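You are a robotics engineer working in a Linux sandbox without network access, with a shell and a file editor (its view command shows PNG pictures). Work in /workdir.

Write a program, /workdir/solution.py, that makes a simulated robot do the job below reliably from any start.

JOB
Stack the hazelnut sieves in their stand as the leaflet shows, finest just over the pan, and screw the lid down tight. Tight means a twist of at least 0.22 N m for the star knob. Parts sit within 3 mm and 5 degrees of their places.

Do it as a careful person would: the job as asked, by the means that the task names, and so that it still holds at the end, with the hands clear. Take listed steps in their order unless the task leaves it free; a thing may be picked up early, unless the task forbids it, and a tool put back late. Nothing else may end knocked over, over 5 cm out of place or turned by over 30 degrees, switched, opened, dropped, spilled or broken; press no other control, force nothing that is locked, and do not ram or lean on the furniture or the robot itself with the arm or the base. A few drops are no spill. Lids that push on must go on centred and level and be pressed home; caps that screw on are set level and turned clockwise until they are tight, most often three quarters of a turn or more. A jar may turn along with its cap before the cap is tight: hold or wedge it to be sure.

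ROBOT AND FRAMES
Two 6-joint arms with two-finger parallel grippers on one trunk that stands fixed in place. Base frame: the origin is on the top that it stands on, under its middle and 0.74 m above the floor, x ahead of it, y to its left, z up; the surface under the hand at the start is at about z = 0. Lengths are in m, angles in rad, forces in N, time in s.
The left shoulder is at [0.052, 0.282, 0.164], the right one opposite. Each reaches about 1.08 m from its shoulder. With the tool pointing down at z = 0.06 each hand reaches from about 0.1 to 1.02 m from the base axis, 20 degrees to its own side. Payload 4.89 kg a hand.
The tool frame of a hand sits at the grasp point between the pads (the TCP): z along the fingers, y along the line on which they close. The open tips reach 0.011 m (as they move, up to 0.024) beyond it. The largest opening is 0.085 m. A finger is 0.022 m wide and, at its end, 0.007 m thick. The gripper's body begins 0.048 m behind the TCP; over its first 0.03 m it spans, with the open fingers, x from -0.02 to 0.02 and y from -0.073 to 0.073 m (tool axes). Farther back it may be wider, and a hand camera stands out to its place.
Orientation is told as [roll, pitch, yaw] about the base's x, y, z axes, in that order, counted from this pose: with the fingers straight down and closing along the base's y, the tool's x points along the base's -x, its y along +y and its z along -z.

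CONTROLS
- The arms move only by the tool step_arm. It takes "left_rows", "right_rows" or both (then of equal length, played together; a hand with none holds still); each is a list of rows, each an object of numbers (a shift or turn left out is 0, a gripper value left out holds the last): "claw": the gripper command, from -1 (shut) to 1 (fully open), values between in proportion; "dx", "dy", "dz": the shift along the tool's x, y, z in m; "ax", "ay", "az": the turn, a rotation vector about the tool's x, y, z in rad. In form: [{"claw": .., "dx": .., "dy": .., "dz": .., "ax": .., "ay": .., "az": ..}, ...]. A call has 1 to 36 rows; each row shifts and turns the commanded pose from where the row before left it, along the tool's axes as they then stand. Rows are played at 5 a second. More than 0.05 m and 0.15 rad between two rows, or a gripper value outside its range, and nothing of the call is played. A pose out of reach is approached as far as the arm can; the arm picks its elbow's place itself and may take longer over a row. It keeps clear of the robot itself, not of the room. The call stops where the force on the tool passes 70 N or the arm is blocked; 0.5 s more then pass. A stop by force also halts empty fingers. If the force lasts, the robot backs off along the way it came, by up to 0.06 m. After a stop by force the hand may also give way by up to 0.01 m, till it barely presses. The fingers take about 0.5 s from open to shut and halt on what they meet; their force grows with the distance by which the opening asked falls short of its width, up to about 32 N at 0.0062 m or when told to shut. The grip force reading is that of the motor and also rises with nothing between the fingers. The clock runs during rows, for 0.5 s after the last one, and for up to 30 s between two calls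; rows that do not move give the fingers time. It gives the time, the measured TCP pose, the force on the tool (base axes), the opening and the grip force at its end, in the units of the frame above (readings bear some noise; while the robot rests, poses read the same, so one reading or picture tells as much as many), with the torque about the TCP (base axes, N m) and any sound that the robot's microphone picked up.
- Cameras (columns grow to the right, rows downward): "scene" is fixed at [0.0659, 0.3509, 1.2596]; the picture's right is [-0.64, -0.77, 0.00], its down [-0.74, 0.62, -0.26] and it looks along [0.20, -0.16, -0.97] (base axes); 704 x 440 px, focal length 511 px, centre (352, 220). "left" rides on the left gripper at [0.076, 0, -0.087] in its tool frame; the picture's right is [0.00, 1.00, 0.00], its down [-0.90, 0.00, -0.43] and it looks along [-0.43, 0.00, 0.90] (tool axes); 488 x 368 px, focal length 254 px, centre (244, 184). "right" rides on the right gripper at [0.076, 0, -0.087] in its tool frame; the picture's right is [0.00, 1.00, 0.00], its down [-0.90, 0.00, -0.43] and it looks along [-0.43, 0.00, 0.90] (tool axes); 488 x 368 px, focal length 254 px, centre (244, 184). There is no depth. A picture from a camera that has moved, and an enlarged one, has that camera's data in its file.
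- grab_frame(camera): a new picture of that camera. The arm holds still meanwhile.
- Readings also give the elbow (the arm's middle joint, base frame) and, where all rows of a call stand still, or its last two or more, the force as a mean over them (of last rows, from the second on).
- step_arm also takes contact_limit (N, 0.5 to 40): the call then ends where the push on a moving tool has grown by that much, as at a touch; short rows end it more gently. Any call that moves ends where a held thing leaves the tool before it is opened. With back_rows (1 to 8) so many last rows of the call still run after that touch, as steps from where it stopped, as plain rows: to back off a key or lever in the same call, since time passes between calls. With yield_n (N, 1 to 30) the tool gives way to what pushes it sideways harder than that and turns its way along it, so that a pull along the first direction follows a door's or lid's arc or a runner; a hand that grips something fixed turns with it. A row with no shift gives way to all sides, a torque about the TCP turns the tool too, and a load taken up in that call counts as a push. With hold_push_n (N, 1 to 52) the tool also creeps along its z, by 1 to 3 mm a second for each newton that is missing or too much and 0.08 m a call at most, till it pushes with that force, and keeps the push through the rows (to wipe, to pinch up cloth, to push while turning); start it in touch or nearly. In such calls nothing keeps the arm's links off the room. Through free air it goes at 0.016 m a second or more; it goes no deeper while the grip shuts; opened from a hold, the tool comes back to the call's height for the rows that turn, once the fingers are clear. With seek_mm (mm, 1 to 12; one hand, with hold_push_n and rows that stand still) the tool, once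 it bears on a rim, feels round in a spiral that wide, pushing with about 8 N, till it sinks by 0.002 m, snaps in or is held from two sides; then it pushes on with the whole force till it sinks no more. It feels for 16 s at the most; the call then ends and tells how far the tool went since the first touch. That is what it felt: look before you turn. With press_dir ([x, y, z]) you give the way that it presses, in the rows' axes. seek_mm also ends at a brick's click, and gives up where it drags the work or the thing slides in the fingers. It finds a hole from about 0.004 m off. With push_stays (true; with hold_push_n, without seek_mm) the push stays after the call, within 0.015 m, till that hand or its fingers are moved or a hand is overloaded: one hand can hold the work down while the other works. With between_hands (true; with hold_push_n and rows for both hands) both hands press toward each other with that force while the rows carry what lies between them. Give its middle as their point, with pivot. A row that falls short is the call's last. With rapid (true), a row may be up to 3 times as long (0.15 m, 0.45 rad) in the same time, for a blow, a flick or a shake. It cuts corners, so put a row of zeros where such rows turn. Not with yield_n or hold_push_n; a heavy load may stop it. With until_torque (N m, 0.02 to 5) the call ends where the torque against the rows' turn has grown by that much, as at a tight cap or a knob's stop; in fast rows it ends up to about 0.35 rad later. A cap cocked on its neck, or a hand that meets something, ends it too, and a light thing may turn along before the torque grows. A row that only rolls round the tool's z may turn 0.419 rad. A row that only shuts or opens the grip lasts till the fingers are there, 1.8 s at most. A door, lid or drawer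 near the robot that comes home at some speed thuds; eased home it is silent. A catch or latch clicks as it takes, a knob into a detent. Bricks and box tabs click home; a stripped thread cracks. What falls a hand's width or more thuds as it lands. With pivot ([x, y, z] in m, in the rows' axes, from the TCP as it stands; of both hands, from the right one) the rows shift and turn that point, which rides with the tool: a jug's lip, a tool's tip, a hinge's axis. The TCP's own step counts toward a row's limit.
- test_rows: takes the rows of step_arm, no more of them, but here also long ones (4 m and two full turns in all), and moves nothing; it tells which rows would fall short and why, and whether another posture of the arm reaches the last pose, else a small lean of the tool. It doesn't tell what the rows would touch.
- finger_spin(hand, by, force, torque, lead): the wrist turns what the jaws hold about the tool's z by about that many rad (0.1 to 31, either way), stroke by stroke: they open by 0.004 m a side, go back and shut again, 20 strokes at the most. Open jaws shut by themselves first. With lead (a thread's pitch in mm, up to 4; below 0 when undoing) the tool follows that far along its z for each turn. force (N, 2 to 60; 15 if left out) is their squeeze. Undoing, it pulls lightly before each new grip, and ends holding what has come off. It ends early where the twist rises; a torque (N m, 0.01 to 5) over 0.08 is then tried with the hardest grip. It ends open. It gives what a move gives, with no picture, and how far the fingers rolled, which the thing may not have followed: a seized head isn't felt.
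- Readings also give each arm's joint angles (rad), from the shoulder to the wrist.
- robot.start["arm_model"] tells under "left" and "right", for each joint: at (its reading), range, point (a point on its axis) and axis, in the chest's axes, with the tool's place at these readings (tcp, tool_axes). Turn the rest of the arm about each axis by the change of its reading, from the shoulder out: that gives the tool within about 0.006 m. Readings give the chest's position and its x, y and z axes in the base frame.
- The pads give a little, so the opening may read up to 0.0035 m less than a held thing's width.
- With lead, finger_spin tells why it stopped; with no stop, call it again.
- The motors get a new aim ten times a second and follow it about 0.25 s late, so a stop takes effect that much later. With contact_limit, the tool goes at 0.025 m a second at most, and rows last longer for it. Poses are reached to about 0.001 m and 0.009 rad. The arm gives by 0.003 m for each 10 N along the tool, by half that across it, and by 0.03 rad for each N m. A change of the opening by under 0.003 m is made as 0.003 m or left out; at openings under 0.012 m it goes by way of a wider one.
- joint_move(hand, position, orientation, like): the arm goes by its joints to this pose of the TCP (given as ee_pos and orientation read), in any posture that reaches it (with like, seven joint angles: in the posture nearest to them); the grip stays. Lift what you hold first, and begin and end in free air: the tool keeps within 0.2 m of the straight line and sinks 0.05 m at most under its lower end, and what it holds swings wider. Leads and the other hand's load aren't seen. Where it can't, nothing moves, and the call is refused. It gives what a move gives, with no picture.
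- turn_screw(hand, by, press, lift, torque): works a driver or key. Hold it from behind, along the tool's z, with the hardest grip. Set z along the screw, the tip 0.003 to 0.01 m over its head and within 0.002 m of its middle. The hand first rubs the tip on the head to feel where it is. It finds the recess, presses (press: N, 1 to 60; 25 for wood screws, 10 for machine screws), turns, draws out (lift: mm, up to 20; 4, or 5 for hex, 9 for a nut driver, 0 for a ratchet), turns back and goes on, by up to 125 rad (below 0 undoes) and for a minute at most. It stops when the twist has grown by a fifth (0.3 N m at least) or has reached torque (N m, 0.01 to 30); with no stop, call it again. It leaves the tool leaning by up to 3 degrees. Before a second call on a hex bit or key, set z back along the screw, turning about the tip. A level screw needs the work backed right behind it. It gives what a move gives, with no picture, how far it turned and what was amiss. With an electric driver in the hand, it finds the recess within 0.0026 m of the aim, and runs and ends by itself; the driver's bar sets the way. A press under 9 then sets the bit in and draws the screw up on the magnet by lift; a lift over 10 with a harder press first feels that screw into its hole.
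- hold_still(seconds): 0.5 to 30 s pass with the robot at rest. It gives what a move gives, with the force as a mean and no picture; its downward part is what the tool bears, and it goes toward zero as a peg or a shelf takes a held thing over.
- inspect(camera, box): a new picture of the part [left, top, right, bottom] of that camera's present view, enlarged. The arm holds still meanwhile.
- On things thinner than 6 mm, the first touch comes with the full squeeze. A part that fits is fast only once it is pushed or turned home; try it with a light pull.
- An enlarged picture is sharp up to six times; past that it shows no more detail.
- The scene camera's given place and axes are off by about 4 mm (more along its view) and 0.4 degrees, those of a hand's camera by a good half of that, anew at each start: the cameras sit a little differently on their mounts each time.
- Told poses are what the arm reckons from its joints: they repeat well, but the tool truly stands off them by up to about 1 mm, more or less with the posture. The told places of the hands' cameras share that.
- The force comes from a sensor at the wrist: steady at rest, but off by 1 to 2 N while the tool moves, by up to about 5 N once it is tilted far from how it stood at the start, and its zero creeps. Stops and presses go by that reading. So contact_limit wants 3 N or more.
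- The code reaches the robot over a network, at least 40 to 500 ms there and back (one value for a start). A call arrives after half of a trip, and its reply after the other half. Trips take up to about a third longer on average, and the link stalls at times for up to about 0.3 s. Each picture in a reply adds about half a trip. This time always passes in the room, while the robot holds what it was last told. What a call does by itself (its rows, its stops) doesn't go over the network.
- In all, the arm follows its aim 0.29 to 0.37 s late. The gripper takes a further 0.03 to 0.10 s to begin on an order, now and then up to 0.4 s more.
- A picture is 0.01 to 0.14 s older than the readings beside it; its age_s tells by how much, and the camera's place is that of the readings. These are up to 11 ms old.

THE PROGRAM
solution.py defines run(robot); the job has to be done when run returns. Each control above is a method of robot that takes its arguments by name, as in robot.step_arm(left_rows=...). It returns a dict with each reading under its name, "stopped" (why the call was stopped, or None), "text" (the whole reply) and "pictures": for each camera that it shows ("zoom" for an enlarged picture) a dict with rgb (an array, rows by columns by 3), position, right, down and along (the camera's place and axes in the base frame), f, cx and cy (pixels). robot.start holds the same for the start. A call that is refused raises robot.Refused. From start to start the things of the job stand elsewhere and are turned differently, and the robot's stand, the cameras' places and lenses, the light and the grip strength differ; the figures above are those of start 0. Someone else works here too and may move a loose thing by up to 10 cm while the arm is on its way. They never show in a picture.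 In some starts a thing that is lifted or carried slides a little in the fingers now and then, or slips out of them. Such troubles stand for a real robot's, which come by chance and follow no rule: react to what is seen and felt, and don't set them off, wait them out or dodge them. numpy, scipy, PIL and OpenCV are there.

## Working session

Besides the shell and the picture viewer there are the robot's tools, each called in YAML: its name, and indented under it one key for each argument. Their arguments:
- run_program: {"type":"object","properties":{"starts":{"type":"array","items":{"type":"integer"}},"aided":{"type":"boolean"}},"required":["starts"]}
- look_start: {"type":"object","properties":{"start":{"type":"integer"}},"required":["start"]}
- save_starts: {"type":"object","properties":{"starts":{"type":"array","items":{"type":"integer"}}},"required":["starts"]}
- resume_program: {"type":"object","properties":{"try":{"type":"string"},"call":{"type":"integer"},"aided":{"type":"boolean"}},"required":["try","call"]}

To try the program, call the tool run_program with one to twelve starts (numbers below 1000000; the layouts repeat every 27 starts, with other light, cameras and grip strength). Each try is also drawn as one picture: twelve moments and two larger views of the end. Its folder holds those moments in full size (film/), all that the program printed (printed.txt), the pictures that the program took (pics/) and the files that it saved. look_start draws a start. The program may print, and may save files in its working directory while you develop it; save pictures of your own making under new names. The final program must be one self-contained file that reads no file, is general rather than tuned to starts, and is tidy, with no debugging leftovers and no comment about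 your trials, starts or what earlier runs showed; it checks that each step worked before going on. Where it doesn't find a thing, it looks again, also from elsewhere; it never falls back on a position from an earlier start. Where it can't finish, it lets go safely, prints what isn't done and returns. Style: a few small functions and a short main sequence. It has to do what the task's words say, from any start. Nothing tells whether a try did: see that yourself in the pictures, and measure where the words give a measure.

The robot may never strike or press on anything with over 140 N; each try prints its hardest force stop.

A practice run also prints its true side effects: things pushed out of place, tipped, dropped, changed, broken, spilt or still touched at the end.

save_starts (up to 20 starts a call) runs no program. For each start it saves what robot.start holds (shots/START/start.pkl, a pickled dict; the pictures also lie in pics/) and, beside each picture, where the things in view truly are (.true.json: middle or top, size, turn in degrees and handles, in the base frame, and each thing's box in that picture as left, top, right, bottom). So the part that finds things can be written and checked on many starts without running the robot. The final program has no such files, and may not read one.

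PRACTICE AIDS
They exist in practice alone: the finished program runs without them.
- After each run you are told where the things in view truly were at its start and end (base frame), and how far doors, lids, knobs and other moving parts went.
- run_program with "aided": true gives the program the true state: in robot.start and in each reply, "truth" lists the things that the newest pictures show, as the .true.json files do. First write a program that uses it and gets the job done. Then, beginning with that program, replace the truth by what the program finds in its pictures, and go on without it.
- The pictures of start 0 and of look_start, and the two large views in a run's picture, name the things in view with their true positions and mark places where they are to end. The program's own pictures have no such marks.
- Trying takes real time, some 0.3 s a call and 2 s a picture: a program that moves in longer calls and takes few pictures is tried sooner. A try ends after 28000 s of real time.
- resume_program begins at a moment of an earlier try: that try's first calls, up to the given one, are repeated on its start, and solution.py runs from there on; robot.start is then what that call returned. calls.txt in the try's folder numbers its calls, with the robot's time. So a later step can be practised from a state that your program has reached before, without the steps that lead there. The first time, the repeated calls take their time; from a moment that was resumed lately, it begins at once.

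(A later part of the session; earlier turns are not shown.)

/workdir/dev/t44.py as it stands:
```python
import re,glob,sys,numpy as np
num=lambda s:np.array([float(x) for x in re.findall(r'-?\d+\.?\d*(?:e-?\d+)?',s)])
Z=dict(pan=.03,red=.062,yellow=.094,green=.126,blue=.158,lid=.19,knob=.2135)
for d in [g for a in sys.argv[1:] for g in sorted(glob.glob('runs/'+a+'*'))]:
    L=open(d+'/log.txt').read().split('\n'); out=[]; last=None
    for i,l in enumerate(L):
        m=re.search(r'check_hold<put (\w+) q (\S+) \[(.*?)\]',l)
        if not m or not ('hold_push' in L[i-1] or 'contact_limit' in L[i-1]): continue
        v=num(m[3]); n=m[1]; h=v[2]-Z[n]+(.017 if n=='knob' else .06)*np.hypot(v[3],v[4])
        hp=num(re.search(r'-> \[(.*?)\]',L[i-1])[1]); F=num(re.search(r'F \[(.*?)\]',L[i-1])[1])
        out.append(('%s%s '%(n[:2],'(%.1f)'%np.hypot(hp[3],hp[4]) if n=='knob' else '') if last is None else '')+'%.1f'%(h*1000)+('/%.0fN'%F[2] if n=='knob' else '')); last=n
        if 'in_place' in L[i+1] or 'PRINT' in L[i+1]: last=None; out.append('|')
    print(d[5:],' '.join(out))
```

run_program:
  starts: [30,31,34,37,38,35]
  aided: true

```text
start 30: the program ran to its end; ended at 360 s after 161 calls; force stops 0; side effects: none; picture: runs/044_start30/film.png
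truly, at the start (base frame, m): sieve pan middle [0.417, -0.563, 0.02], turned -7.0 degrees; red sieve middle [0.651, -0.251, 0.02], turned 111.0 degrees; yellow sieve middle [0.242, 0.288, 0.02], turned -94.0 degrees; green sieve middle [0.351, -0.361, 0.02], turned -69.0 degrees; blue sieve middle [0.166, -0.07, 0.02], turned 12.0 degrees; sieve lid middle [0.489, 0.149, 0.019], turned -83.0 degrees; star knob middle [0.21, -0.432, 0.01], turned 55.0 degrees; star knob middle [0.166, -0.53, 0.01], turned -38.0 degrees
truly, at the end (base frame, m): sieve pan middle [0.378, -0.133, 0.047], turned 110.0 degrees; red sieve middle [0.651, -0.251, 0.02], turned 111.0 degrees; yellow sieve middle [0.242, 0.288, 0.02], turned -94.0 degrees; green sieve middle [0.351, -0.361, 0.02], turned -69.0 degrees; blue sieve middle [0.166, -0.07, 0.02], turned 12.0 degrees; sieve lid middle [0.489, 0.149, 0.019], turned -83.0 degrees; star knob middle [0.21, -0.432, 0.01], turned 55.0 degrees; star knob middle [0.166, -0.53, 0.01], turned -38.0 degrees; leaflet middle [0.695, 0.199, 0.133], turned -94.0 degrees

start 31: the program ran to its end; ended at 753 s after 349 calls; force stops 0; side effects: sv pan is still touched; picture: runs/044_start31/film.png
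truly, at the start (base frame, m): sieve pan middle [0.524, -0.065, 0.02], turned -103.0 degrees; red sieve middle [0.271, -0.292, 0.02], turned 70.0 degrees; yellow sieve middle [0.406, 0.683, 0.02], turned -153.0 degrees; green sieve middle [0.235, -0.048, 0.02], turned -81.0 degrees; blue sieve middle [0.573, 0.119, 0.02], turned 53.0 degrees; sieve lid middle [0.392, 0.41, 0.019], turned 162.0 degrees; star knob middle [0.266, 0.186, 0.01], turned 15.0 degrees; star knob middle [0.441, -0.207, 0.01], turned -50.0 degrees; leaflet middle [0.659, 0.494, 0.133], turned -86.0 degrees
truly, at the end (base frame, m): sieve pan middle [0.379, 0.17, 0.084], turned -61.0 degrees; red sieve middle [0.271, -0.292, 0.02], turned 70.0 degrees; yellow sieve middle [0.406, 0.683, 0.02], turned -153.0 degrees; green sieve middle [0.235, -0.048, 0.02], turned -81.0 degrees; blue sieve middle [0.573, 0.119, 0.02], turned 53.0 degrees; sieve lid middle [0.392, 0.41, 0.019], turned 162.0 degrees; star knob middle [0.266, 0.186, 0.01], turned 15.0 degrees; star knob middle [0.441, -0.207, 0.01], turned -50.0 degrees; leaflet middle [0.659, 0.494, 0.133], turned -86.0 degrees

start 34: the program ran to its end; ended at 771 s after 349 calls; force stops 0; side effects: sv pan is still touched; picture: runs/044_start34/film.png
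truly, at the start (base frame, m): sieve pan middle [0.445, -0.354, 0.02], turned -173.0 degrees; red sieve middle [0.598, -0.039, 0.02], turned -135.0 degrees; yellow sieve middle [0.334, 0.367, 0.02], turned 180.0 degrees; green sieve middle [0.187, -0.233, 0.02], turned 85.0 degrees; blue sieve middle [0.185, 0.0, 0.02], turned -138.0 degrees; sieve lid middle [0.466, 0.181, 0.019], turned -110.0 degrees; star knob middle [0.419, -0.201, 0.01], turned 8.0 degrees; star knob middle [0.326, -0.23, 0.01], turned 98.0 degrees
truly, at the end (base frame, m): sieve pan middle [0.378, -0.031, 0.085], turned -86.0 degrees; red sieve middle [0.598, -0.039, 0.02], turned -135.0 degrees; yellow sieve middle [0.334, 0.367, 0.02], turned 180.0 degrees; green sieve middle [0.187, -0.233, 0.02], turned 85.0 degrees; blue sieve middle [0.185, 0.0, 0.02], turned -138.0 degrees; sieve lid middle [0.466, 0.181, 0.019], turned -110.0 degrees; star knob middle [0.419, -0.201, 0.01], turned 8.0 degrees; star knob middle [0.326, -0.23, 0.01], turned 98.0 degrees; leaflet middle [0.699, 0.31, 0.133], turned -86.0 degrees

start 37: the program ran to its end; ended at 358 s after 161 calls; force stops 0; side effects: none; picture: runs/044_start37/film.png
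truly, at the start (base frame, m): sieve pan middle [0.433, -0.421, 0.02], turned -100.0 degrees; red sieve middle [0.421, -0.205, 0.02], turned -159.0 degrees; yellow sieve middle [0.423, 0.325, 0.02], turned -177.0 degrees; green sieve middle [0.143, -0.045, 0.02], turned 37.0 degrees; blue sieve middle [0.155, 0.19, 0.02], turned 129.0 degrees; sieve lid middle [0.574, 0.003, 0.019], turned -159.0 degrees; star knob middle [0.273, -0.204, 0.01], turned -38.0 degrees; star knob middle [0.287, -0.327, 0.01], turned 40.0 degrees; leaflet middle [0.655, 0.387, 0.133], turned -90.0 degrees
truly, at the end (base frame, m): sieve pan middle [0.328, 0.07, 0.054], turned 7.0 degrees; red sieve middle [0.421, -0.205, 0.02], turned -159.0 degrees; yellow sieve middle [0.423, 0.325, 0.02], turned -177.0 degrees; green sieve middle [0.143, -0.045, 0.02], turned 37.0 degrees; blue sieve middle [0.155, 0.19, 0.02], turned 129.0 degrees; sieve lid middle [0.574, 0.003, 0.019], turned -159.0 degrees; star knob middle [0.273, -0.204, 0.01], turned -38.0 degrees; star knob middle [0.287, -0.327, 0.01], turned 40.0 degrees; leaflet middle [0.655, 0.387, 0.133], turned -90.0 degrees

start 38: the program ran to its end; ended at 745 s after 349 calls; force stops 0; side effects: sv pan is still touched; picture: runs/044_start38/film.png
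truly, at the start (base frame, m): sieve pan middle [0.508, -0.456, 0.02], turned -154.0 degrees; red sieve middle [0.529, -0.162, 0.02], turned -180.0 degrees; yellow sieve middle [0.296, 0.444, 0.02], turned -149.0 degrees; green sieve middle [0.247, -0.289, 0.02], turned 86.0 degrees; blue sieve middle [0.197, 0.073, 0.02], turned 78.0 degrees; sieve lid middle [0.482, 0.171, 0.019], turned -73.0 degrees; star knob middle [0.372, -0.306, 0.01], turned -91.0 degrees; star knob middle [0.489, -0.327, 0.01], turned -163.0 degrees
truly, at the end (base frame, m): sieve pan middle [0.379, -0.03, 0.085], turned -51.0 degrees; red sieve middle [0.529, -0.162, 0.02], turned -180.0 degrees; yellow sieve middle [0.296, 0.444, 0.02], turned -149.0 degrees; green sieve middle [0.247, -0.289, 0.02], turned 86.0 degrees; blue sieve middle [0.197, 0.073, 0.02], turned 78.0 degrees; sieve lid middle [0.482, 0.171, 0.019], turned -73.0 degrees; star knob middle [0.372, -0.306, 0.01], turned -91.0 degrees; star knob middle [0.489, -0.327, 0.01], turned -163.0 degrees; leaflet middle [0.688, 0.18, 0.133], turned -92.0 degrees

start 35: the program ran to its end; ended at 182 s after 101 calls; force stops 0; side effects: none; picture: runs/044_start35/film.png
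truly, at the start (base frame, m): sieve pan middle [0.569, -0.348, 0.02], turned 8.0 degrees; red sieve middle [0.566, -0.096, 0.02], turned 106.0 degrees; yellow sieve middle [0.314, 0.412, 0.02], turned -18.0 degrees; green sieve middle [0.145, -0.067, 0.02], turned 11.0 degrees; blue sieve middle [0.17, 0.161, 0.02], turned -164.0 degrees; sieve lid middle [0.512, 0.181, 0.019], turned -93.0 degrees; star knob middle [0.475, -0.234, 0.01], turned 145.0 degrees; star knob middle [0.384, -0.449, 0.01], turned -66.0 degrees
truly, at the end (base frame, m): sieve pan middle [0.373, -0.028, 0.053], turned 90.0 degrees; red sieve middle [0.566, -0.096, 0.02], turned 106.0 degrees; yellow sieve middle [0.314, 0.412, 0.02], turned -18.0 degrees; green sieve middle [0.145, -0.067, 0.02], turned 11.0 degrees; blue sieve middle [0.17, 0.161, 0.02], turned -164.0 degrees; sieve lid middle [0.512, 0.181, 0.019], turned -93.0 degrees; star knob middle [0.475, -0.234, 0.01], turned 145.0 degrees; star knob middle [0.384, -0.449, 0.01], turned -66.0 degrees
```

```bash
cd /workdir; for d in runs/044_*; do echo == $d; grep -v '^S' $d/log.txt | cut -c1-230 | head -24; tail -2 $d/log.txt | cut -c1-230; done
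```

```text
== runs/044_start30
C 0 5 0 touch [-0.1  1.   5.3] after [-0.1  0.6 -0.5  0.3 -1.8] 3s F [ 0.2 -1.5  3.6] [0.379, -0.13, 0.05, 107.0, 0] [0.379, -0.13, 0.05, 107.0, 0] 
C 1 4 2 touch [-2.  -1.3  8.1] after [  0.1   0.6   1.  -12.1   5.7] 6s F [ 0.9 -0.2 -1.8] [0.379, -0.13, 0.051, 89.0, 1] [0.379, -0.13, 0.05, 89.0, 0]  it sank and bears again, or is held fro
C 2 4 2 touch [2.1 1.6 7.2] after [ 1.2 -0.4  0.1  0.9 10.2] 4s F [ 0.  -0.2  0.4] [0.38, -0.13, 0.05, 102.0, 0] [0.38, -0.13, 0.05, 102.0, 0]  it sank and bears again, or is held fro
C 3 4 2 touch [-1.  -0.3  6.8] after [ 0.9  0.5 -0.2 -2.7  9.5] 4s F [-0.7  0.  -0.2] [0.38, -0.13, 0.051, 84.0, 0] [0.38, -0.13, 0.05, 84.0, 0]  it sank and bears again, or is held fro
C 4 4 2 touch [0.4 1.2 5.5] after [  0.5   0.5   0.4 -11.2   2.3] 18s F [ 0.8 -1.3  0.3] [0.379, -0.13, 0.051, 96.0, 1] [0.38, -0.13, 0.05, 96.0, 0]  it sank and bears again, or is held fro
C 5 6 3 touch [ 0.9 -0.4 -0.3] after [ 0.4  0.7 -0.2 -4.8  3. ] 5s F [ 1.5 -0.6  0.6] [0.379, -0.13, 0.051, 107.0, 0] [0.379, -0.13, 0.05, 107.0, 0]  it sank and bears again, or is held fro
C 6 6 3 touch [ 1.6 -0.4  5. ] after [ 0.6  1.   0.5 -6.1 11. ] 7s F [ 1.2  0.  -0.4] [0.38, -0.129, 0.051, 98.0, 1] [0.38, -0.13, 0.05, 98.0, 0]  it sank and bears again, or is held fro
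C 7 6 3 touch [-0.6 -0.4  6. ] after [ 0.1 -0.1  0.  -2.5 -0.3] 3s F [ 0.5 -0.4  0.3] [0.379, -0.13, 0.05, 116.0, 0] [0.379, -0.13, 0.05, 116.0, 0]  it sank and bears again, or is held fro
C 8 5 0 touch [0.3 0.  0. ] after [ 0.3  0.1 -0.1 -1.4  1.4] 2s F [1.  0.1 3.4] [0.38, -0.13, 0.05, 110.0, 0] [0.379, -0.13, 0.05, 110.0, 0] 
C 9 5 0 touch [ 0.4  0.5 -1.1] after [ 0.5  0.6 -1.2 -1.4  1.1] 2s F [ 0.  -0.4  3.5] [0.38, -0.13, 0.05, 104.0, 0] [0.38, -0.13, 0.05, 104.0, 0] 
C 10 4 2 touch [ 0.9 -0.8  5.4] after [  1.   -0.9   0.2 -20.7  11.4] 10s F [0.4 1.  0.2] [0.38, -0.131, 0.051, 110.0, 1] [0.38, -0.131, 0.05, 110.0, 0]  it sank and bears again, or is held fro
C 11 6 3 touch [ 0.3 -0.1 -0. ] after [  0.3   0.7   1.  -23.7  10.1] 18s F [-1.3 -0.2  6.2] [0.379, -0.13, 0.052, 100.0, 1] [0.379, -0.13, 0.05, 100.0, 0] 
C 12 6 3 touch [-0.8 -2.4  7.2] after [  1.2  -1.1   3.5 -27.6  49.4] 5s F [0.6 1.  0.8] [0.38, -0.131, 0.055, 111.0, 4] [0.378, -0.133, 0.047, 110.0, 4]  it sank and bears again, or is held fro
BAD
C 12 6 3 touch [-0.8 -2.4  7.2] after [  1.2  -1.1   3.5 -27.6  49.4] 5s F [0.6 1.  0.8] [0.38, -0.131, 0.055, 111.0, 4] [0.378, -0.133, 0.047, 110.0, 4]  it sank and bears again, or is held fro
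BAD
== runs/044_start31
C 0 5 0 touch [0.1 0.2 4.2] after [ 0.   0.2 -0.2 -2.9  3.7] 2s F [ 0.2 -0.2  3.6] [0.379, 0.17, 0.05, -61.0, 0] [0.379, 0.17, 0.05, -61.0, 0] 
C 1 4 2 touch [ 0.4  0.1 -1.7] after [ 1.3  2.  -1.8  0.8 -6.9] 17s F [-1.7 -6.7  5.1] [0.38, 0.171, 0.05, -69.0, 0] [0.38, 0.171, 0.05, -68.0, 0] 
C 2 5 0 touch [0.3 0.6 3.7] after [ 0.2  0.5 -1.1 -2.7  0. ] 2s F [ 0.7 -0.7  3.4] [0.379, 0.17, 0.05, -61.0, 0] [0.379, 0.17, 0.05, -61.0, 0] 
C 3 4 2 touch [ 1.1  0.5 -0.6] after [  1.1  -0.8   2.  -12.1 -11.1] 17s F [ 0.6  2.5 -2.5] [0.38, 0.169, 0.053, -49.0, 0] [0.38, 0.17, 0.05, -48.0, 0] 
C 4 4 2 touch [-0.3  0.6  4.7] after [  0.6  -0.6  -0.6 -17.2   2.1] 3s F [1.7 0.5 1. ] [0.38, 0.17, 0.05, -40.0, 0] [0.38, 0.17, 0.05, -40.0, 0]  it sank and bears again, or is held fro
C 5 6 3 touch [0.4 1.2 3.8] after [-0.3 -2.2 -0.6 -6.  -9.7] 13s F [1.6 2.1 0.9] [0.379, 0.17, 0.051, -53.0, 1] [0.379, 0.17, 0.05, -53.0, 0]  it sank and bears again, or is held fro
C 6 6 3 touch [ 0.8 -0.3  2.2] after [ 0.4  0.8 -0.5 -8.3  0.3] 8s F [-0.3 -2.5  1.8] [0.38, 0.171, 0.05, -47.0, 0] [0.38, 0.17, 0.05, -47.0, 0]  it sank and bears again, or is held fro
C 7 5 0 touch [-0.4 -0.5  3.8] after [-0.2 -0.3 -0.4  1.3  1.2] 2s F [ 0.4 -0.4  3.5] [0.379, 0.17, 0.05, -48.0, 0] [0.379, 0.17, 0.05, -48.0, 0] 
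C 8 6 3 touch [0.1 0.1 3.7] after [  0.4   0.8  -0.7 -19.4   4.2] 8s F [ 0.9 -0.3  0.3] [0.38, 0.17, 0.05, -53.0, 0] [0.38, 0.17, 0.05, -53.0, 0]  it sank and bears again, or is held fro
C 9 6 3 touch [-1.5  2.4  6.8] after [  0.8   0.3  -0.2 -22.7   4.3] 4s F [-0.2 -0.3  1.2] [0.38, 0.171, 0.051, -53.0, 1] [0.38, 0.17, 0.05, -53.0, 0]  it sank and bears again, or is held fro
C 10 4 2 touch [-0.3  0.6  4.8] after [  0.1   0.5   0.1 -10.8  -7. ] 19s F [2.7 1.6 2.8] [0.379, 0.17, 0.051, -58.0, 1] [0.38, 0.17, 0.05, -58.0, 0] 
C 11 4 2 touch [ 0.2 -2.6  6.9] after [ 0.8  0.2 -0.8  0.1 -1.4] 3s F [-0.2 -0.4  1.2] [0.38, 0.17, 0.05, -41.0, 0] [0.38, 0.17, 0.05, -41.0, 0]  it sank and bears again, or is held fro
C 12 5 0 touch [ 0.9  0.  -0.8] after [ 0.9  0.  -0.8 -4.2 -2.1] 2s F [ 0.  -0.4  4.3] [0.38, 0.17, 0.05, -39.0, 0] [0.38, 0.17, 0.05, -39.0, 0] 
C 13 5 0 touch [-1.7 -0.3  5.9] after [-0.2 -0.4  3.7 -6.2  0.5] 2s F [2.8 0.2 1.8] [0.379, 0.17, 0.055, -51.0, 0] [0.38, 0.17, 0.05, -50.0, 0] 
C 14 4 2 touch [0.1 2.8 6.5] after [ 0.5  0.6 -0.7 -5.7  1.1] 4s F [-0.1 -0.1  0.7] [0.38, 0.17, 0.05, -39.0, 0] [0.38, 0.17, 0.05, -39.0, 0]  it sank and bears again, or is held fro
C 15 4 2 touch [ 0.2  0.8 -0.8] after [ 1.  -0.7 -1.6  5.3  1.4] 4s F [0.1 0.5 0.7] [0.38, 0.169, 0.05, -47.0, 0] [0.38, 0.169, 0.05, -47.0, 0]  it sank and bears again, or is held fro
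C 16 6 3 touch [-0.   1.2  5.2] after [-0.1 -0.  -0.8 -5.6  6.6] 3s F [ 0.3 -0.5  0.2] [0.38, 0.17, 0.05, -49.0, 0] [0.38, 0.17, 0.05, -49.0, 0]  it sank and bears again, or is held fro
C 17 4 2 touch [0.2 0.5 2.5] after [ 0.2 -0.6 -1.4  3.  -4.4] 8s F [0.8 0.4 0.3] [0.38, 0.169, 0.05, -42.0, 0] [0.38, 0.169, 0.05, -42.0, 0]  it sank and bears again, or is held fro
C 18 4 2 touch [1.3 0.8 3. ] after [  1.4   1.   -0.6 -25.2  -4.6] 10s F [ 1.  -0.6  0.6] [0.38, 0.171, 0.051, -42.0, 1] [0.38, 0.17, 0.05, -42.0, 0]  it sank and bears again, or is held fro
C 19 6 3 touch [1.  0.9 3. ] after [ 1.1 -0.3 -2.2 -9.7 13.1] 8s F [-0.8  0.5  1. ] [0.381, 0.17, 0.05, -55.0, 0] [0.381, 0.17, 0.05, -55.0, 0]  it sank and bears again, or is held fro
C 20 5 0 touch [ 0.4 -0.4 -1. ] after [ 0.4 -0.4 -1.   1.7 -2.1] 2s F [-0.3 -0.3  5.3] [0.38, 0.169, 0.05, -51.0, 0] [0.38, 0.169, 0.05, -51.0, 0] 
C 21 4 2 touch [0.5 1.9 5.1] after [ 0.7  0.3 -1.5 -4.7  1.1] 3s F [0.4 0.9 1.7] [0.38, 0.17, 0.05, -36.0, 0] [0.38, 0.17, 0.05, -36.0, 0]  it sank and bears again, or is held fro
C 22 4 2 touch [ 0.2  0.  -0.2] after [  0.3   0.2   0.4 -18.4 -16.1] 17s F [2.5 1.1 2.7] [0.379, 0.17, 0.051, -37.0, 1] [0.379, 0.17, 0.05, -37.0, 0] 
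C 23 4 2 touch [-0.3  0.7  5.3] after [ 0.2  0.8 -1.4 -1.9  4.5] 3s F [ 0.1 -0.2  1. ] [0.38, 0.17, 0.05, -46.0, 0] [0.38, 0.17, 0.05, -46.0, 0]  it sank and bears again, or is held fro
C 34 5 0 touch [0.3 0.5 1.6] after [ 0.3  0.6 -0.4  0.5  0.8] 2s F [ 0.6 -0.7  2.6] [0.38, 0.17, 0.05, -35.0, 0] [0.38, 0.17, 0.05, -35.0, 0] 
C 35 5 0 touch [ 0.3  0.9 -1.5] after [ 0.3  0.9 -1.5  2.1  1.3] 2s F [-0.2  0.4  1.6] [0.38, 0.17, 0.05, -60.0, 0] [0.38, 0.17, 0.05, -60.0, 0] 
== runs/044_start34
C 0 5 0 touch [ 1.2 -0.3  0.1] after [ 1.2 -0.3  0.1 -1.6  2.1] 2s F [-1.  -0.1  2.7] [0.38, -0.031, 0.05, -86.0, 0] [0.38, -0.031, 0.05, -86.0, 0] 
C 1 6 3 touch [0.6 0.3 2.5] after [ 1.7  1.2 -0.5 -2.8  5.8] 13s F [0.1 0.2 0.9] [0.38, -0.03, 0.05, -103.0, 0] [0.38, -0.03, 0.05, -103.0, 0]  it sank and bears again, or is held fro
C 2 6 3 touch [0.4 0.6 4.9] after [ 0.7 -0.7 -0.4 -8.4 -4.2] 8s F [1.7 0.5 0.4] [0.379, -0.03, 0.051, -106.0, 0] [0.379, -0.03, 0.05, -106.0, 0]  it sank and bears again, or is held fro
C 3 6 3 touch [0.4 0.5 2.3] after [  1.    0.6  -0.  -11.2  16.9] 10s F [0.4 0.6 0.1] [0.379, -0.03, 0.05, -85.0, 0] [0.379, -0.03, 0.05, -85.0, 0]  it sank and bears again, or is held fro
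C 4 4 2 touch [-0.2 -0.5  6.8] after [ 1.5  1.3 -0.6 -4.1  1.1] 3s F [-0.4 -0.5  0.3] [0.38, -0.03, 0.05, -99.0, 0] [0.38, -0.03, 0.05, -99.0, 0]  it sank and bears again, or is held fro
C 5 5 0 touch [0.7 0.  4.7] after [ 1.1  0.1 -0.8 -0.6  3.9] 2s F [-1.  -0.9  6.4] [0.38, -0.03, 0.05, -102.0, 0] [0.38, -0.03, 0.05, -102.0, 0] 
C 6 5 0 touch [ 0.5 -0.2  5.2] after [ 1.   0.1  0.2 -2.4 -1.2] 2s F [ 0.6  0.9 -0.9] [0.38, -0.03, 0.05, -82.0, 0] [0.38, -0.03, 0.05, -82.0, 0] 
C 7 4 2 touch [-0.9 -1.5  7. ] after [  1.2   1.1  -0.1 -14.3   2.1] 4s F [0.1 0.  0.9] [0.38, -0.03, 0.051, -82.0, 1] [0.38, -0.03, 0.05, -82.0, 0]  it sank and bears again, or is held fro
C 8 6 3 touch [0.4 0.3 5.5] after [  1.9   1.3   0.5 -21.2   4. ] 15s F [-0.4 -1.3  0.5] [0.38, -0.029, 0.051, -107.0, 1] [0.38, -0.029, 0.05, -107.0, 0]  it sank and bears again, or is held fro
C 9 4 2 touch [-0.7  0.   7. ] after [  1.1   1.2  -0.1 -11.7   0.1] 4s F [-0.2  0.   0.6] [0.379, -0.03, 0.051, -101.0, 0] [0.38, -0.03, 0.05, -101.0, 0]  it sank and bears again, or is held fro
C 10 6 3 touch [2.  0.1 2.6] after [  1.5   0.8  -0.2 -18.6  10.2] 18s F [ 2.6 -0.9  2.5] [0.379, -0.03, 0.051, -101.0, 1] [0.38, -0.03, 0.05, -101.0, 0] 
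C 11 4 2 touch [0.3 1.7 5. ] after [ 1.6 -0.2 -0.6 -5.  10.2] 6s F [-0.7  0.4  0.1] [0.38, -0.031, 0.05, -85.0, 0] [0.38, -0.031, 0.05, -85.0, 0]  it sank and bears again, or is held fro
C 12 5 0 touch [ 0.6 -0.1  0.3] after [ 0.5  0.  -0.1  0.7  1.1] 2s F [-0.2  0.2  3.2] [0.38, -0.03, 0.05, -82.0, 0] [0.38, -0.03, 0.05, -82.0, 0] 
C 13 5 0 touch [1.3 1.1 0.3] after [ 1.5  1.   0.  -3.9  1.6] 2s F [-0.9  0.   3.2] [0.38, -0.03, 0.05, -88.0, 0] [0.38, -0.03, 0.05, -88.0, 0] 
C 14 6 3 touch [ 1.6  0.6 -0.3] after [  1.    1.5  -0.2  -3.6 -19.2] 17s F [ 0.9 -2.9  4. ] [0.38, -0.03, 0.05, -106.0, 0] [0.38, -0.03, 0.05, -106.0, 0] 
C 15 4 2 touch [ 1.   0.4 -0.3] after [ 2.   0.6 -0.5 -3.5  1.2] 11s F [-0.8  0.3  0. ] [0.381, -0.03, 0.05, -104.0, 0] [0.381, -0.03, 0.05, -104.0, 0]  it sank and bears again, or is held fro
C 16 5 0 touch [ 1.3  0.6 -0.8] after [ 1.3  0.5 -0.7 -4.8  1.3] 2s F [0.3 0.7 2.7] [0.38, -0.03, 0.05, -106.0, 0] [0.379, -0.03, 0.05, -106.0, 0] 
C 17 4 2 touch [1.3 0.1 5. ] after [  1.4   0.9  -1.1 -10.8   1.4] 3s F [-0.1 -0.3  0.3] [0.379, -0.03, 0.05, -88.0, 0] [0.379, -0.03, 0.05, -88.0, 0]  it sank and bears again, or is held fro
C 18 6 3 touch [1.2 0.2 4.3] after [  1.7  -0.4  -0.3 -26.8  -3.9] 19s F [2.3 4.  4. ] [0.379, -0.03, 0.051, -95.0, 1] [0.38, -0.03, 0.05, -95.0, 0] 
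C 19 4 2 touch [1.3 0.2 3.3] after [ 1.7  1.  -1.7 -9.8  2.4] 3s F [-0.2  0.2 -0.2] [0.38, -0.03, 0.05, -91.0, 0] [0.38, -0.03, 0.05, -91.0, 0]  it sank and bears again, or is held fro
C 20 6 3 touch [-1.6 -0.3  7.6] after [  1.    0.6   0.2 -17.7   4.3] 4s F [ 0.1 -0.1  0.3] [0.379, -0.03, 0.051, -92.0, 1] [0.379, -0.03, 0.05, -92.0, 0]  it sank and bears again, or is held fro
C 21 5 0 touch [ 0.9  0.  -0.1] after [ 0.8 -0.2 -0.5 -2.5  2. ] 2s F [-0.1  0.3  3.2] [0.38, -0.031, 0.05, -90.0, 0] [0.38, -0.031, 0.05, -90.0, 0] 
C 22 5 0 touch [-0.   1.3  6.5] after [ 0.7  1.1  0.1 -3.7  0. ] 2s F [ 0.2  0.2 -0.3] [0.38, -0.03, 0.05, -102.0, 0] [0.38, -0.03, 0.05, -102.0, 0] 
C 23 6 3 touch [0.  0.4 5.3] after [  0.7  -1.2   0.2 -11.    6.8] 13s F [ 1.6  1.6 -0.6] [0.38, -0.031, 0.05, -95.0, 0] [0.38, -0.031, 0.05, -95.0, 0]  it sank and bears again, or is held fro
C 34 4 2 touch [-1.5  1.7  8. ] after [  1.4   0.9   1.1 -19.9  -5.6] 5s F [0.5 0.  0.6] [0.379, -0.03, 0.051, -111.0, 1] [0.379, -0.03, 0.05, -111.0, 0]  it sank and bears again, or is held fro
C 35 6 3 touch [2.5 2.6 7.4] after [  2.2  -0.3  -0.1 -16.7  23. ] 4s F [0.3 0.3 1. ] [0.38, -0.03, 0.051, -86.0, 1] [0.38, -0.03, 0.05, -86.0, 0]  it sank and bears again, or is held fro
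== runs/044_start35
C 0 6 3 touch [0.7 0.7 0.9] after [  0.9   0.7  -0.3 -14.3   1.5] 18s F [ 4.  -5.1  6.2] [0.379, -0.03, 0.051, 88.0, 1] [0.379, -0.03, 0.05, 88.0, 0] 
C 1 6 3 touch [-2.6 -1.2  7.1] after [  1.3  -1.8   3.5 -27.9  19.1] 9s F [1.  0.  1.2] [0.38, -0.032, 0.055, 94.0, 5] [0.373, -0.028, 0.053, 90.0, 6]  it sank and bears again, or is held fro
BAD
C 1 6 3 touch [-2.6 -1.2  7.1] after [  1.3  -1.8   3.5 -27.9  19.1] 9s F [1.  0.  1.2] [0.38, -0.032, 0.055, 94.0, 5] [0.373, -0.028, 0.053, 90.0, 6]  it sank and bears again, or is held fro
BAD
== runs/044_start37
C 0 4 2 touch [ 1.1 -0.1 -0.5] after [ 0.7 -1.5 -0.4 -4.5 -7.6] 17s F [1.5 5.6 1.5] [0.33, 0.069, 0.051, -4.0, 1] [0.33, 0.069, 0.05, -4.0, 0] 
C 1 4 2 touch [-2.4 -0.6  7.4] after [  1.1  -0.   -0.1 -10.2   3.9] 5s F [-0.5  0.9  0. ] [0.33, 0.07, 0.051, -10.0, 1] [0.33, 0.07, 0.05, -10.0, 0]  it sank and bears again, or is held fro
C 2 4 2 touch [-0.9  0.4  6.5] after [ 0.8 -0.  -0.4 -4.6  5.2] 3s F [-0.1  0.1  0.4] [0.33, 0.07, 0.05, -12.0, 0] [0.33, 0.07, 0.05, -12.0, 0]  it sank and bears again, or is held fro
C 3 6 3 touch [-1.  -1.3  7.3] after [ 1.  -0.1 -0.3 -1.3  2.1] 3s F [-0.3  1.1 -0.4] [0.33, 0.07, 0.05, -27.0, 0] [0.33, 0.07, 0.05, -27.0, 0]  it sank and bears again, or is held fro
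C 4 4 2 touch [ 1.2  0.2 -0.3] after [ 0.2 -0.  -0.4 -3.8  1.7] 5s F [1.3 1.3 0. ] [0.329, 0.07, 0.051, -12.0, 1] [0.329, 0.07, 0.05, -12.0, 0]  it sank and bears again, or is held fro
C 5 4 2 touch [0.3 0.7 3.6] after [ 0.6 -2.2 -0.8  2.1 -6.6] 6s F [0.  2.1 0.3] [0.33, 0.069, 0.05, 2.0, 0] [0.33, 0.069, 0.05, 2.0, 0]  it sank and bears again, or is held fro
C 6 6 3 touch [-0.1 -0.4  4.8] after [ 1.2 -0.4 -1.8 13.   6.5] 18s F [-8.9  1.3  4. ] [0.331, 0.07, 0.05, -18.0, 0] [0.331, 0.07, 0.05, -18.0, 0] 
C 7 6 3 touch [ 1.3 -0.1  4.5] after [-0.2  0.  -0.2 -6.6  7.1] 6s F [0.5 1.2 0.2] [0.329, 0.07, 0.051, -1.0, 1] [0.329, 0.07, 0.05, -1.0, 0]  it sank and bears again, or is held fro
C 8 4 2 touch [ 0.  -0.1  0.7] after [  0.2  -1.5   1.  -15.6   8.8] 17s F [2.3 0.7 2.3] [0.329, 0.069, 0.051, 0.0, 1] [0.33, 0.07, 0.05, 0.0, 0] 
C 9 4 2 touch [ 0.3 -0.2 -0.1] after [ 0.8  0.  -0.8  5.7 10.6] 10s F [ 0.1  1.5 -0.1] [0.331, 0.07, 0.05, 5.0, 0] [0.331, 0.07, 0.05, 5.0, 0]  it sank and bears again, or is held fro
C 10 5 0 touch [ 0.9 -0.1 -0.4] after [ 0.9 -0.1 -0.5  2.6 -1.3] 2s F [-0.2  0.4  2.8] [0.33, 0.07, 0.05, 3.0, 0] [0.33, 0.07, 0.05, 3.0, 0] 
C 11 5 0 touch [0.8 1.  4.7] after [ 0.5  0.7 -0.5 -3.1  2.1] 2s F [ 0.7 -0.5  2.9] [0.33, 0.071, 0.05, 1.0, 0] [0.33, 0.071, 0.05, 1.0, 0] 
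C 12 5 0 touch [-2.7  0.4  7.1] after [-2.6  0.2  7.1  1.9  0.4] 2s F [-1.  -1.2  4.9] [0.327, 0.07, 0.058, 7.0, 0] [0.328, 0.07, 0.054, 7.0, 4] 
BAD
C 12 5 0 touch [-2.7  0.4  7.1] after [-2.6  0.2  7.1  1.9  0.4] 2s F [-1.  -1.2  4.9] [0.327, 0.07, 0.058, 7.0, 0] [0.328, 0.07, 0.054, 7.0, 4] 
BAD
== runs/044_start38
C 0 6 3 touch [ 0.9 -0.4 -0.2] after [-0.  -0.4  0.  -8.7 -5. ] 5s F [0.5 0.3 0.4] [0.379, -0.03, 0.051, -61.0, 1] [0.38, -0.03, 0.05, -61.0, 0]  it sank and bears again, or is held fro
C 1 6 3 touch [-1.   2.6  7.5] after [ -0.3  -0.5   0.6 -10.2  17.1] 4s F [-0.2 -0.2  0.5] [0.379, -0.03, 0.051, -66.0, 1] [0.38, -0.03, 0.05, -65.0, 0]  it sank and bears again, or is held fro
C 2 4 2 touch [ 0.2 -0.3 -0.1] after [ 1.  -0.9  0.5 -9.9  2.6] 9s F [-0.3  0.7  0.8] [0.38, -0.03, 0.051, -62.0, 1] [0.38, -0.03, 0.05, -62.0, 0]  it sank and bears again, or is held fro
C 3 4 2 touch [-0.6 -0.6  6.2] after [ 0.4 -0.2  0.2 -8.8  6. ] 19s F [-0.1 -0.7  3.4] [0.38, -0.03, 0.05, -70.0, 0] [0.38, -0.03, 0.05, -70.0, 0] 
C 4 4 2 touch [ 0.8  0.2 -0.7] after [ 0.7 -2.4 -0.6 -4.3  9.7] 11s F [-0.8  1.3  1. ] [0.38, -0.031, 0.05, -64.0, 0] [0.38, -0.031, 0.05, -65.0, 0]  it sank and bears again, or is held fro
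C 5 6 3 touch [0.7 0.2 3.1] after [  1.1   1.6   0.7 -16.8  18. ] 18s F [ 0.1 -8.   4.5] [0.38, -0.029, 0.051, -40.0, 1] [0.38, -0.03, 0.05, -40.0, 0] 
C 6 6 3 touch [-1.3  0.6  6.5] after [  0.6   0.1  -0.  -10.7   3.8] 3s F [0.6 0.6 1. ] [0.379, -0.03, 0.05, -38.0, 0] [0.379, -0.03, 0.05, -38.0, 0]  it sank and bears again, or is held fro
C 7 6 3 touch [0.7 0.7 6. ] after [ 0.2 -1.2 -0.2  2.  -4.3] 5s F [ 0.6  0.7 -1.7] [0.38, -0.031, 0.05, -63.0, 0] [0.38, -0.03, 0.05, -63.0, 0]  it sank and bears again, or is held fro
C 8 6 3 touch [0.5 0.8 5.3] after [ 0.6 -0.   0.3 -4.2 27.3] 7s F [ 1.6 -0.6  0.3] [0.38, -0.03, 0.05, -56.0, 0] [0.38, -0.03, 0.05, -56.0, 0]  it sank and bears again, or is held fro
C 9 5 0 touch [0.2 0.4 5. ] after [ 0.5  0.2 -0.4 -2.4  5. ] 2s F [ 0.3  0.3 -1.2] [0.379, -0.03, 0.05, -33.0, 0] [0.38, -0.03, 0.05, -33.0, 0] 
C 10 4 2 touch [-0.3  0.3  5.3] after [ 0.6 -0.4 -0.7 -0.2  0.3] 4s F [ 0.5 -0.5  1.2] [0.38, -0.03, 0.05, -64.0, 0] [0.38, -0.03, 0.05, -64.0, 0]  it sank and bears again, or is held fro
C 11 5 0 touch [1.8 0.1 5.2] after [ 1.5  0.5 -0.5 -5.   0.7] 2s F [-0.3 -0.3  0.7] [0.38, -0.03, 0.05, -47.0, 0] [0.38, -0.03, 0.05, -47.0, 0] 
C 12 5 0 touch [-0.2 -1.4  6.2] after [ 0.7 -0.8  3.1 -3.3 -2. ] 2s F [ 2.5  1.6 -0.1] [0.38, -0.03, 0.054, -38.0, 0] [0.38, -0.03, 0.05, -45.0, 0] 
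C 13 6 3 touch [-0.5 -0.8  5.5] after [ 0.7 -1.5 -0.6  1.1 -0.6] 6s F [-0.7  1.8 -0.2] [0.38, -0.03, 0.05, -67.0, 0] [0.38, -0.031, 0.05, -67.0, 0]  it sank and bears again, or is held fro
C 14 5 0 touch [ 0.2 -1.1  5.2] after [ 0.6 -1.  -0.5 -1.3  0.8] 2s F [0.2 0.8 5.5] [0.38, -0.031, 0.05, -62.0, 0] [0.38, -0.031, 0.05, -62.0, 0] 
C 15 6 3 touch [ 0.5 -0.9 -0.6] after [ 0.7 -1.4 -1.1  1.8  0.9] 4s F [-0.8  0.5  1.2] [0.38, -0.031, 0.05, -70.0, 0] [0.38, -0.031, 0.05, -70.0, 0]  it sank and bears again, or is held fro
C 16 6 3 touch [0.2 0.4 4. ] after [ 1.3 -0.8 -0.6 -0.   0.9] 5s F [-1.   1.4  0.2] [0.38, -0.031, 0.05, -47.0, 0] [0.38, -0.031, 0.05, -47.0, 0]  it sank and bears again, or is held fro
C 17 4 2 touch [ 0.6 -0.2  4.4] after [ 1.5 -0.3 -0.4  0.8  3.7] 5s F [-1.2  0.4  0.4] [0.38, -0.03, 0.05, -63.0, 0] [0.38, -0.03, 0.05, -63.0, 0]  it sank and bears again, or is held fro
C 18 4 2 touch [ 0.7 -0.1  4.3] after [ 1.1 -0.2 -0.4 -5.6  7.7] 3s F [ 0.1 -0.1  1. ] [0.38, -0.029, 0.05, -68.0, 0] [0.38, -0.029, 0.05, -68.0, 0]  it sank and bears again, or is held fro
C 19 6 3 touch [ 0.4 -0.2  4.8] after [  0.5  -0.2   1.  -31.5   5.1] 19s F [12.9  0.2  4.4] [0.379, -0.03, 0.052, -38.0, 2] [0.379, -0.03, 0.05, -38.0, 0] 
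C 20 6 3 touch [-3.4 -1.4  6. ] after [ 0.8 -0.  -1.3 -8.3  1.8] 6s F [ 1.1 -0.1  0.7] [0.38, -0.029, 0.05, -65.0, 0] [0.38, -0.029, 0.05, -65.0, 0]  it sank and bears again, or is held fro
C 21 6 3 touch [ 1.2 -0.4  3.1] after [  1.    0.4  -0.  -17.7  15.5] 12s F [ 1.6 -0.8  0.8] [0.379, -0.03, 0.051, -37.0, 1] [0.379, -0.03, 0.05, -37.0, 0]  it sank and bears again, or is held fro
C 22 5 0 touch [0.4 1.2 5.4] after [ 1.   0.4 -0.6 -2.4  0.5] 2s F [-0.3 -0.3  1. ] [0.38, -0.029, 0.05, -52.0, 0] [0.38, -0.029, 0.05, -52.0, 0] 
C 23 5 0 touch [-0.7 -0.2  6.3] after [ 0.5 -0.4  1.8  3.5  4.3] 2s F [ 2.2  0.6 -0.3] [0.38, -0.03, 0.053, -63.0, 0] [0.38, -0.03, 0.05, -62.0, 0] 
C 34 6 3 touch [0.3 0.3 5.4] after [ 1.8 -0.1 -0.6 -0.5  6.6] 7s F [0.6 0.3 0.9] [0.381, -0.03, 0.05, -51.0, 0] [0.381, -0.03, 0.05, -51.0, 0]  it sank and bears again, or is held fro
C 35 5 0 touch [-0.1 -0.2  5.2] after [ 0.4 -0.3  0.  -9.3 -3.3] 2s F [-0.1 -0.8  1.1] [0.379, -0.03, 0.05, -51.0, 0] [0.379, -0.03, 0.05, -51.0, 0] 
```

```bash
cd /workdir; python3 dev/t44.py 02 03 2>/dev/null | cut -c1-250 | grep -v '^039' | head -70
```

```text
020_start42 
021_start44 
021_start45 
021_start46 
021_start47 
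021_start48 
022_start55 pa 3.4 3.7 3.2 -1.4 0.2 -0.1 0.4 0.3 2.1/1N 10.6/3N 0.8/4N 19.6/3N 20.6/5N 19.6/5N 20.2/5N 20.9/3N 20.9/5N | kn(0.0) -212.7/4N -213.2/4N 20.6/5N 19.1/5N 20.1/6N 19.8/4N 19.2/4N 20.0/6N | kn(0.1) -212.5/4N 18.7/5N 19.2/3N 19.5/5N 19.0/5N 2
023_start56 
023_start57 
023_start58 
023_start60 
023_start63 
023_start67 
024_start60 
025_start60 
026_start55 
026_start59 
026_start61 
026_start62 
027_start83 pa -0.8 | re -0.6 | ye 0.8 | gr -1.7 | bl 0.2 | li -0.2 | kn(0.0) 7.3/4N 8.3/5N -0.6/6N | kn(0.2) 6.5/5N 8.7/5N -1.3/5N |
027_start84 pa -0.7 | re -0.4 | ye -0.4 | gr -0.2 | bl -0.6 | li -0.5 | kn(0.6) 0.7/6N | kn(0.6) 1.4/6N |
027_start85 pa -1.4 | re -0.4 | ye 0.3 | gr -0.2 | bl -0.6 | li -0.2 | kn(0.0) 1.0/6N | kn(0.0) -0.1/4N |
027_start87 pa -1.1 | re 1.2 | ye -0.7 | gr -1.4 | bl -0.0 | li 6.8 0.3 | kn(0.2) 8.0/5N -0.7/7N | kn(0.6) 7.6/6N 9.0/5N -0.6/4N |
027_start90 pa 2.0 | re -0.4 | ye -0.6 | gr -1.6 | bl -1.2 | li -0.1 | kn(0.0) -1.1/6N | kn(0.4) -0.7/5N |
027_start93 pa -0.8 | re -0.1 | ye 0.1 | gr -0.8 | bl 0.7 | li 0.2 | kn(0.5) 9.7/5N 0.6/5N |
028_start56 pa -0.4 | re -0.5 | ye -1.5 | gr -0.6 | bl 0.7 | li -0.5 |
028_start57 pa -0.8 | re -0.2 | ye 0.2 | gr -0.3 | bl -0.9 | li -0.1 |
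028_start67 pa -0.6 | re 0.1 | ye -0.3 | gr -0.8 | bl -0.3 | li 0.1 |
028_start83 pa -0.4 | re -1.1 | ye 0.0 | gr -0.6 | bl -0.1 | li -0.1 |
029_start56 pa -0.8 | re -0.3 | ye -1.2 | gr 8.3 -0.1 | bl 0.7 | li -0.5 |
029_start67 pa -0.5 | re -1.3 | ye -0.1 | gr -0.0 | bl 1.2 | bl -21.6 |
029_start85 pa -0.6 | re -0.5 | ye 0.1 | gr -0.4 | bl -0.3 | li 0.1 |
029_start90 pa 1.7 | pa 1.9 | re -0.1 | ye -0.5 | gr 6.6 12.0 16.0 16.0 16.2 16.1 | gr 17.6 16.9 17.7 17.5 15.6 16.7 | gr 17.0 17.1 17.5 17.3 17.0 17.2 | gr 17.7 -14.1 |
```

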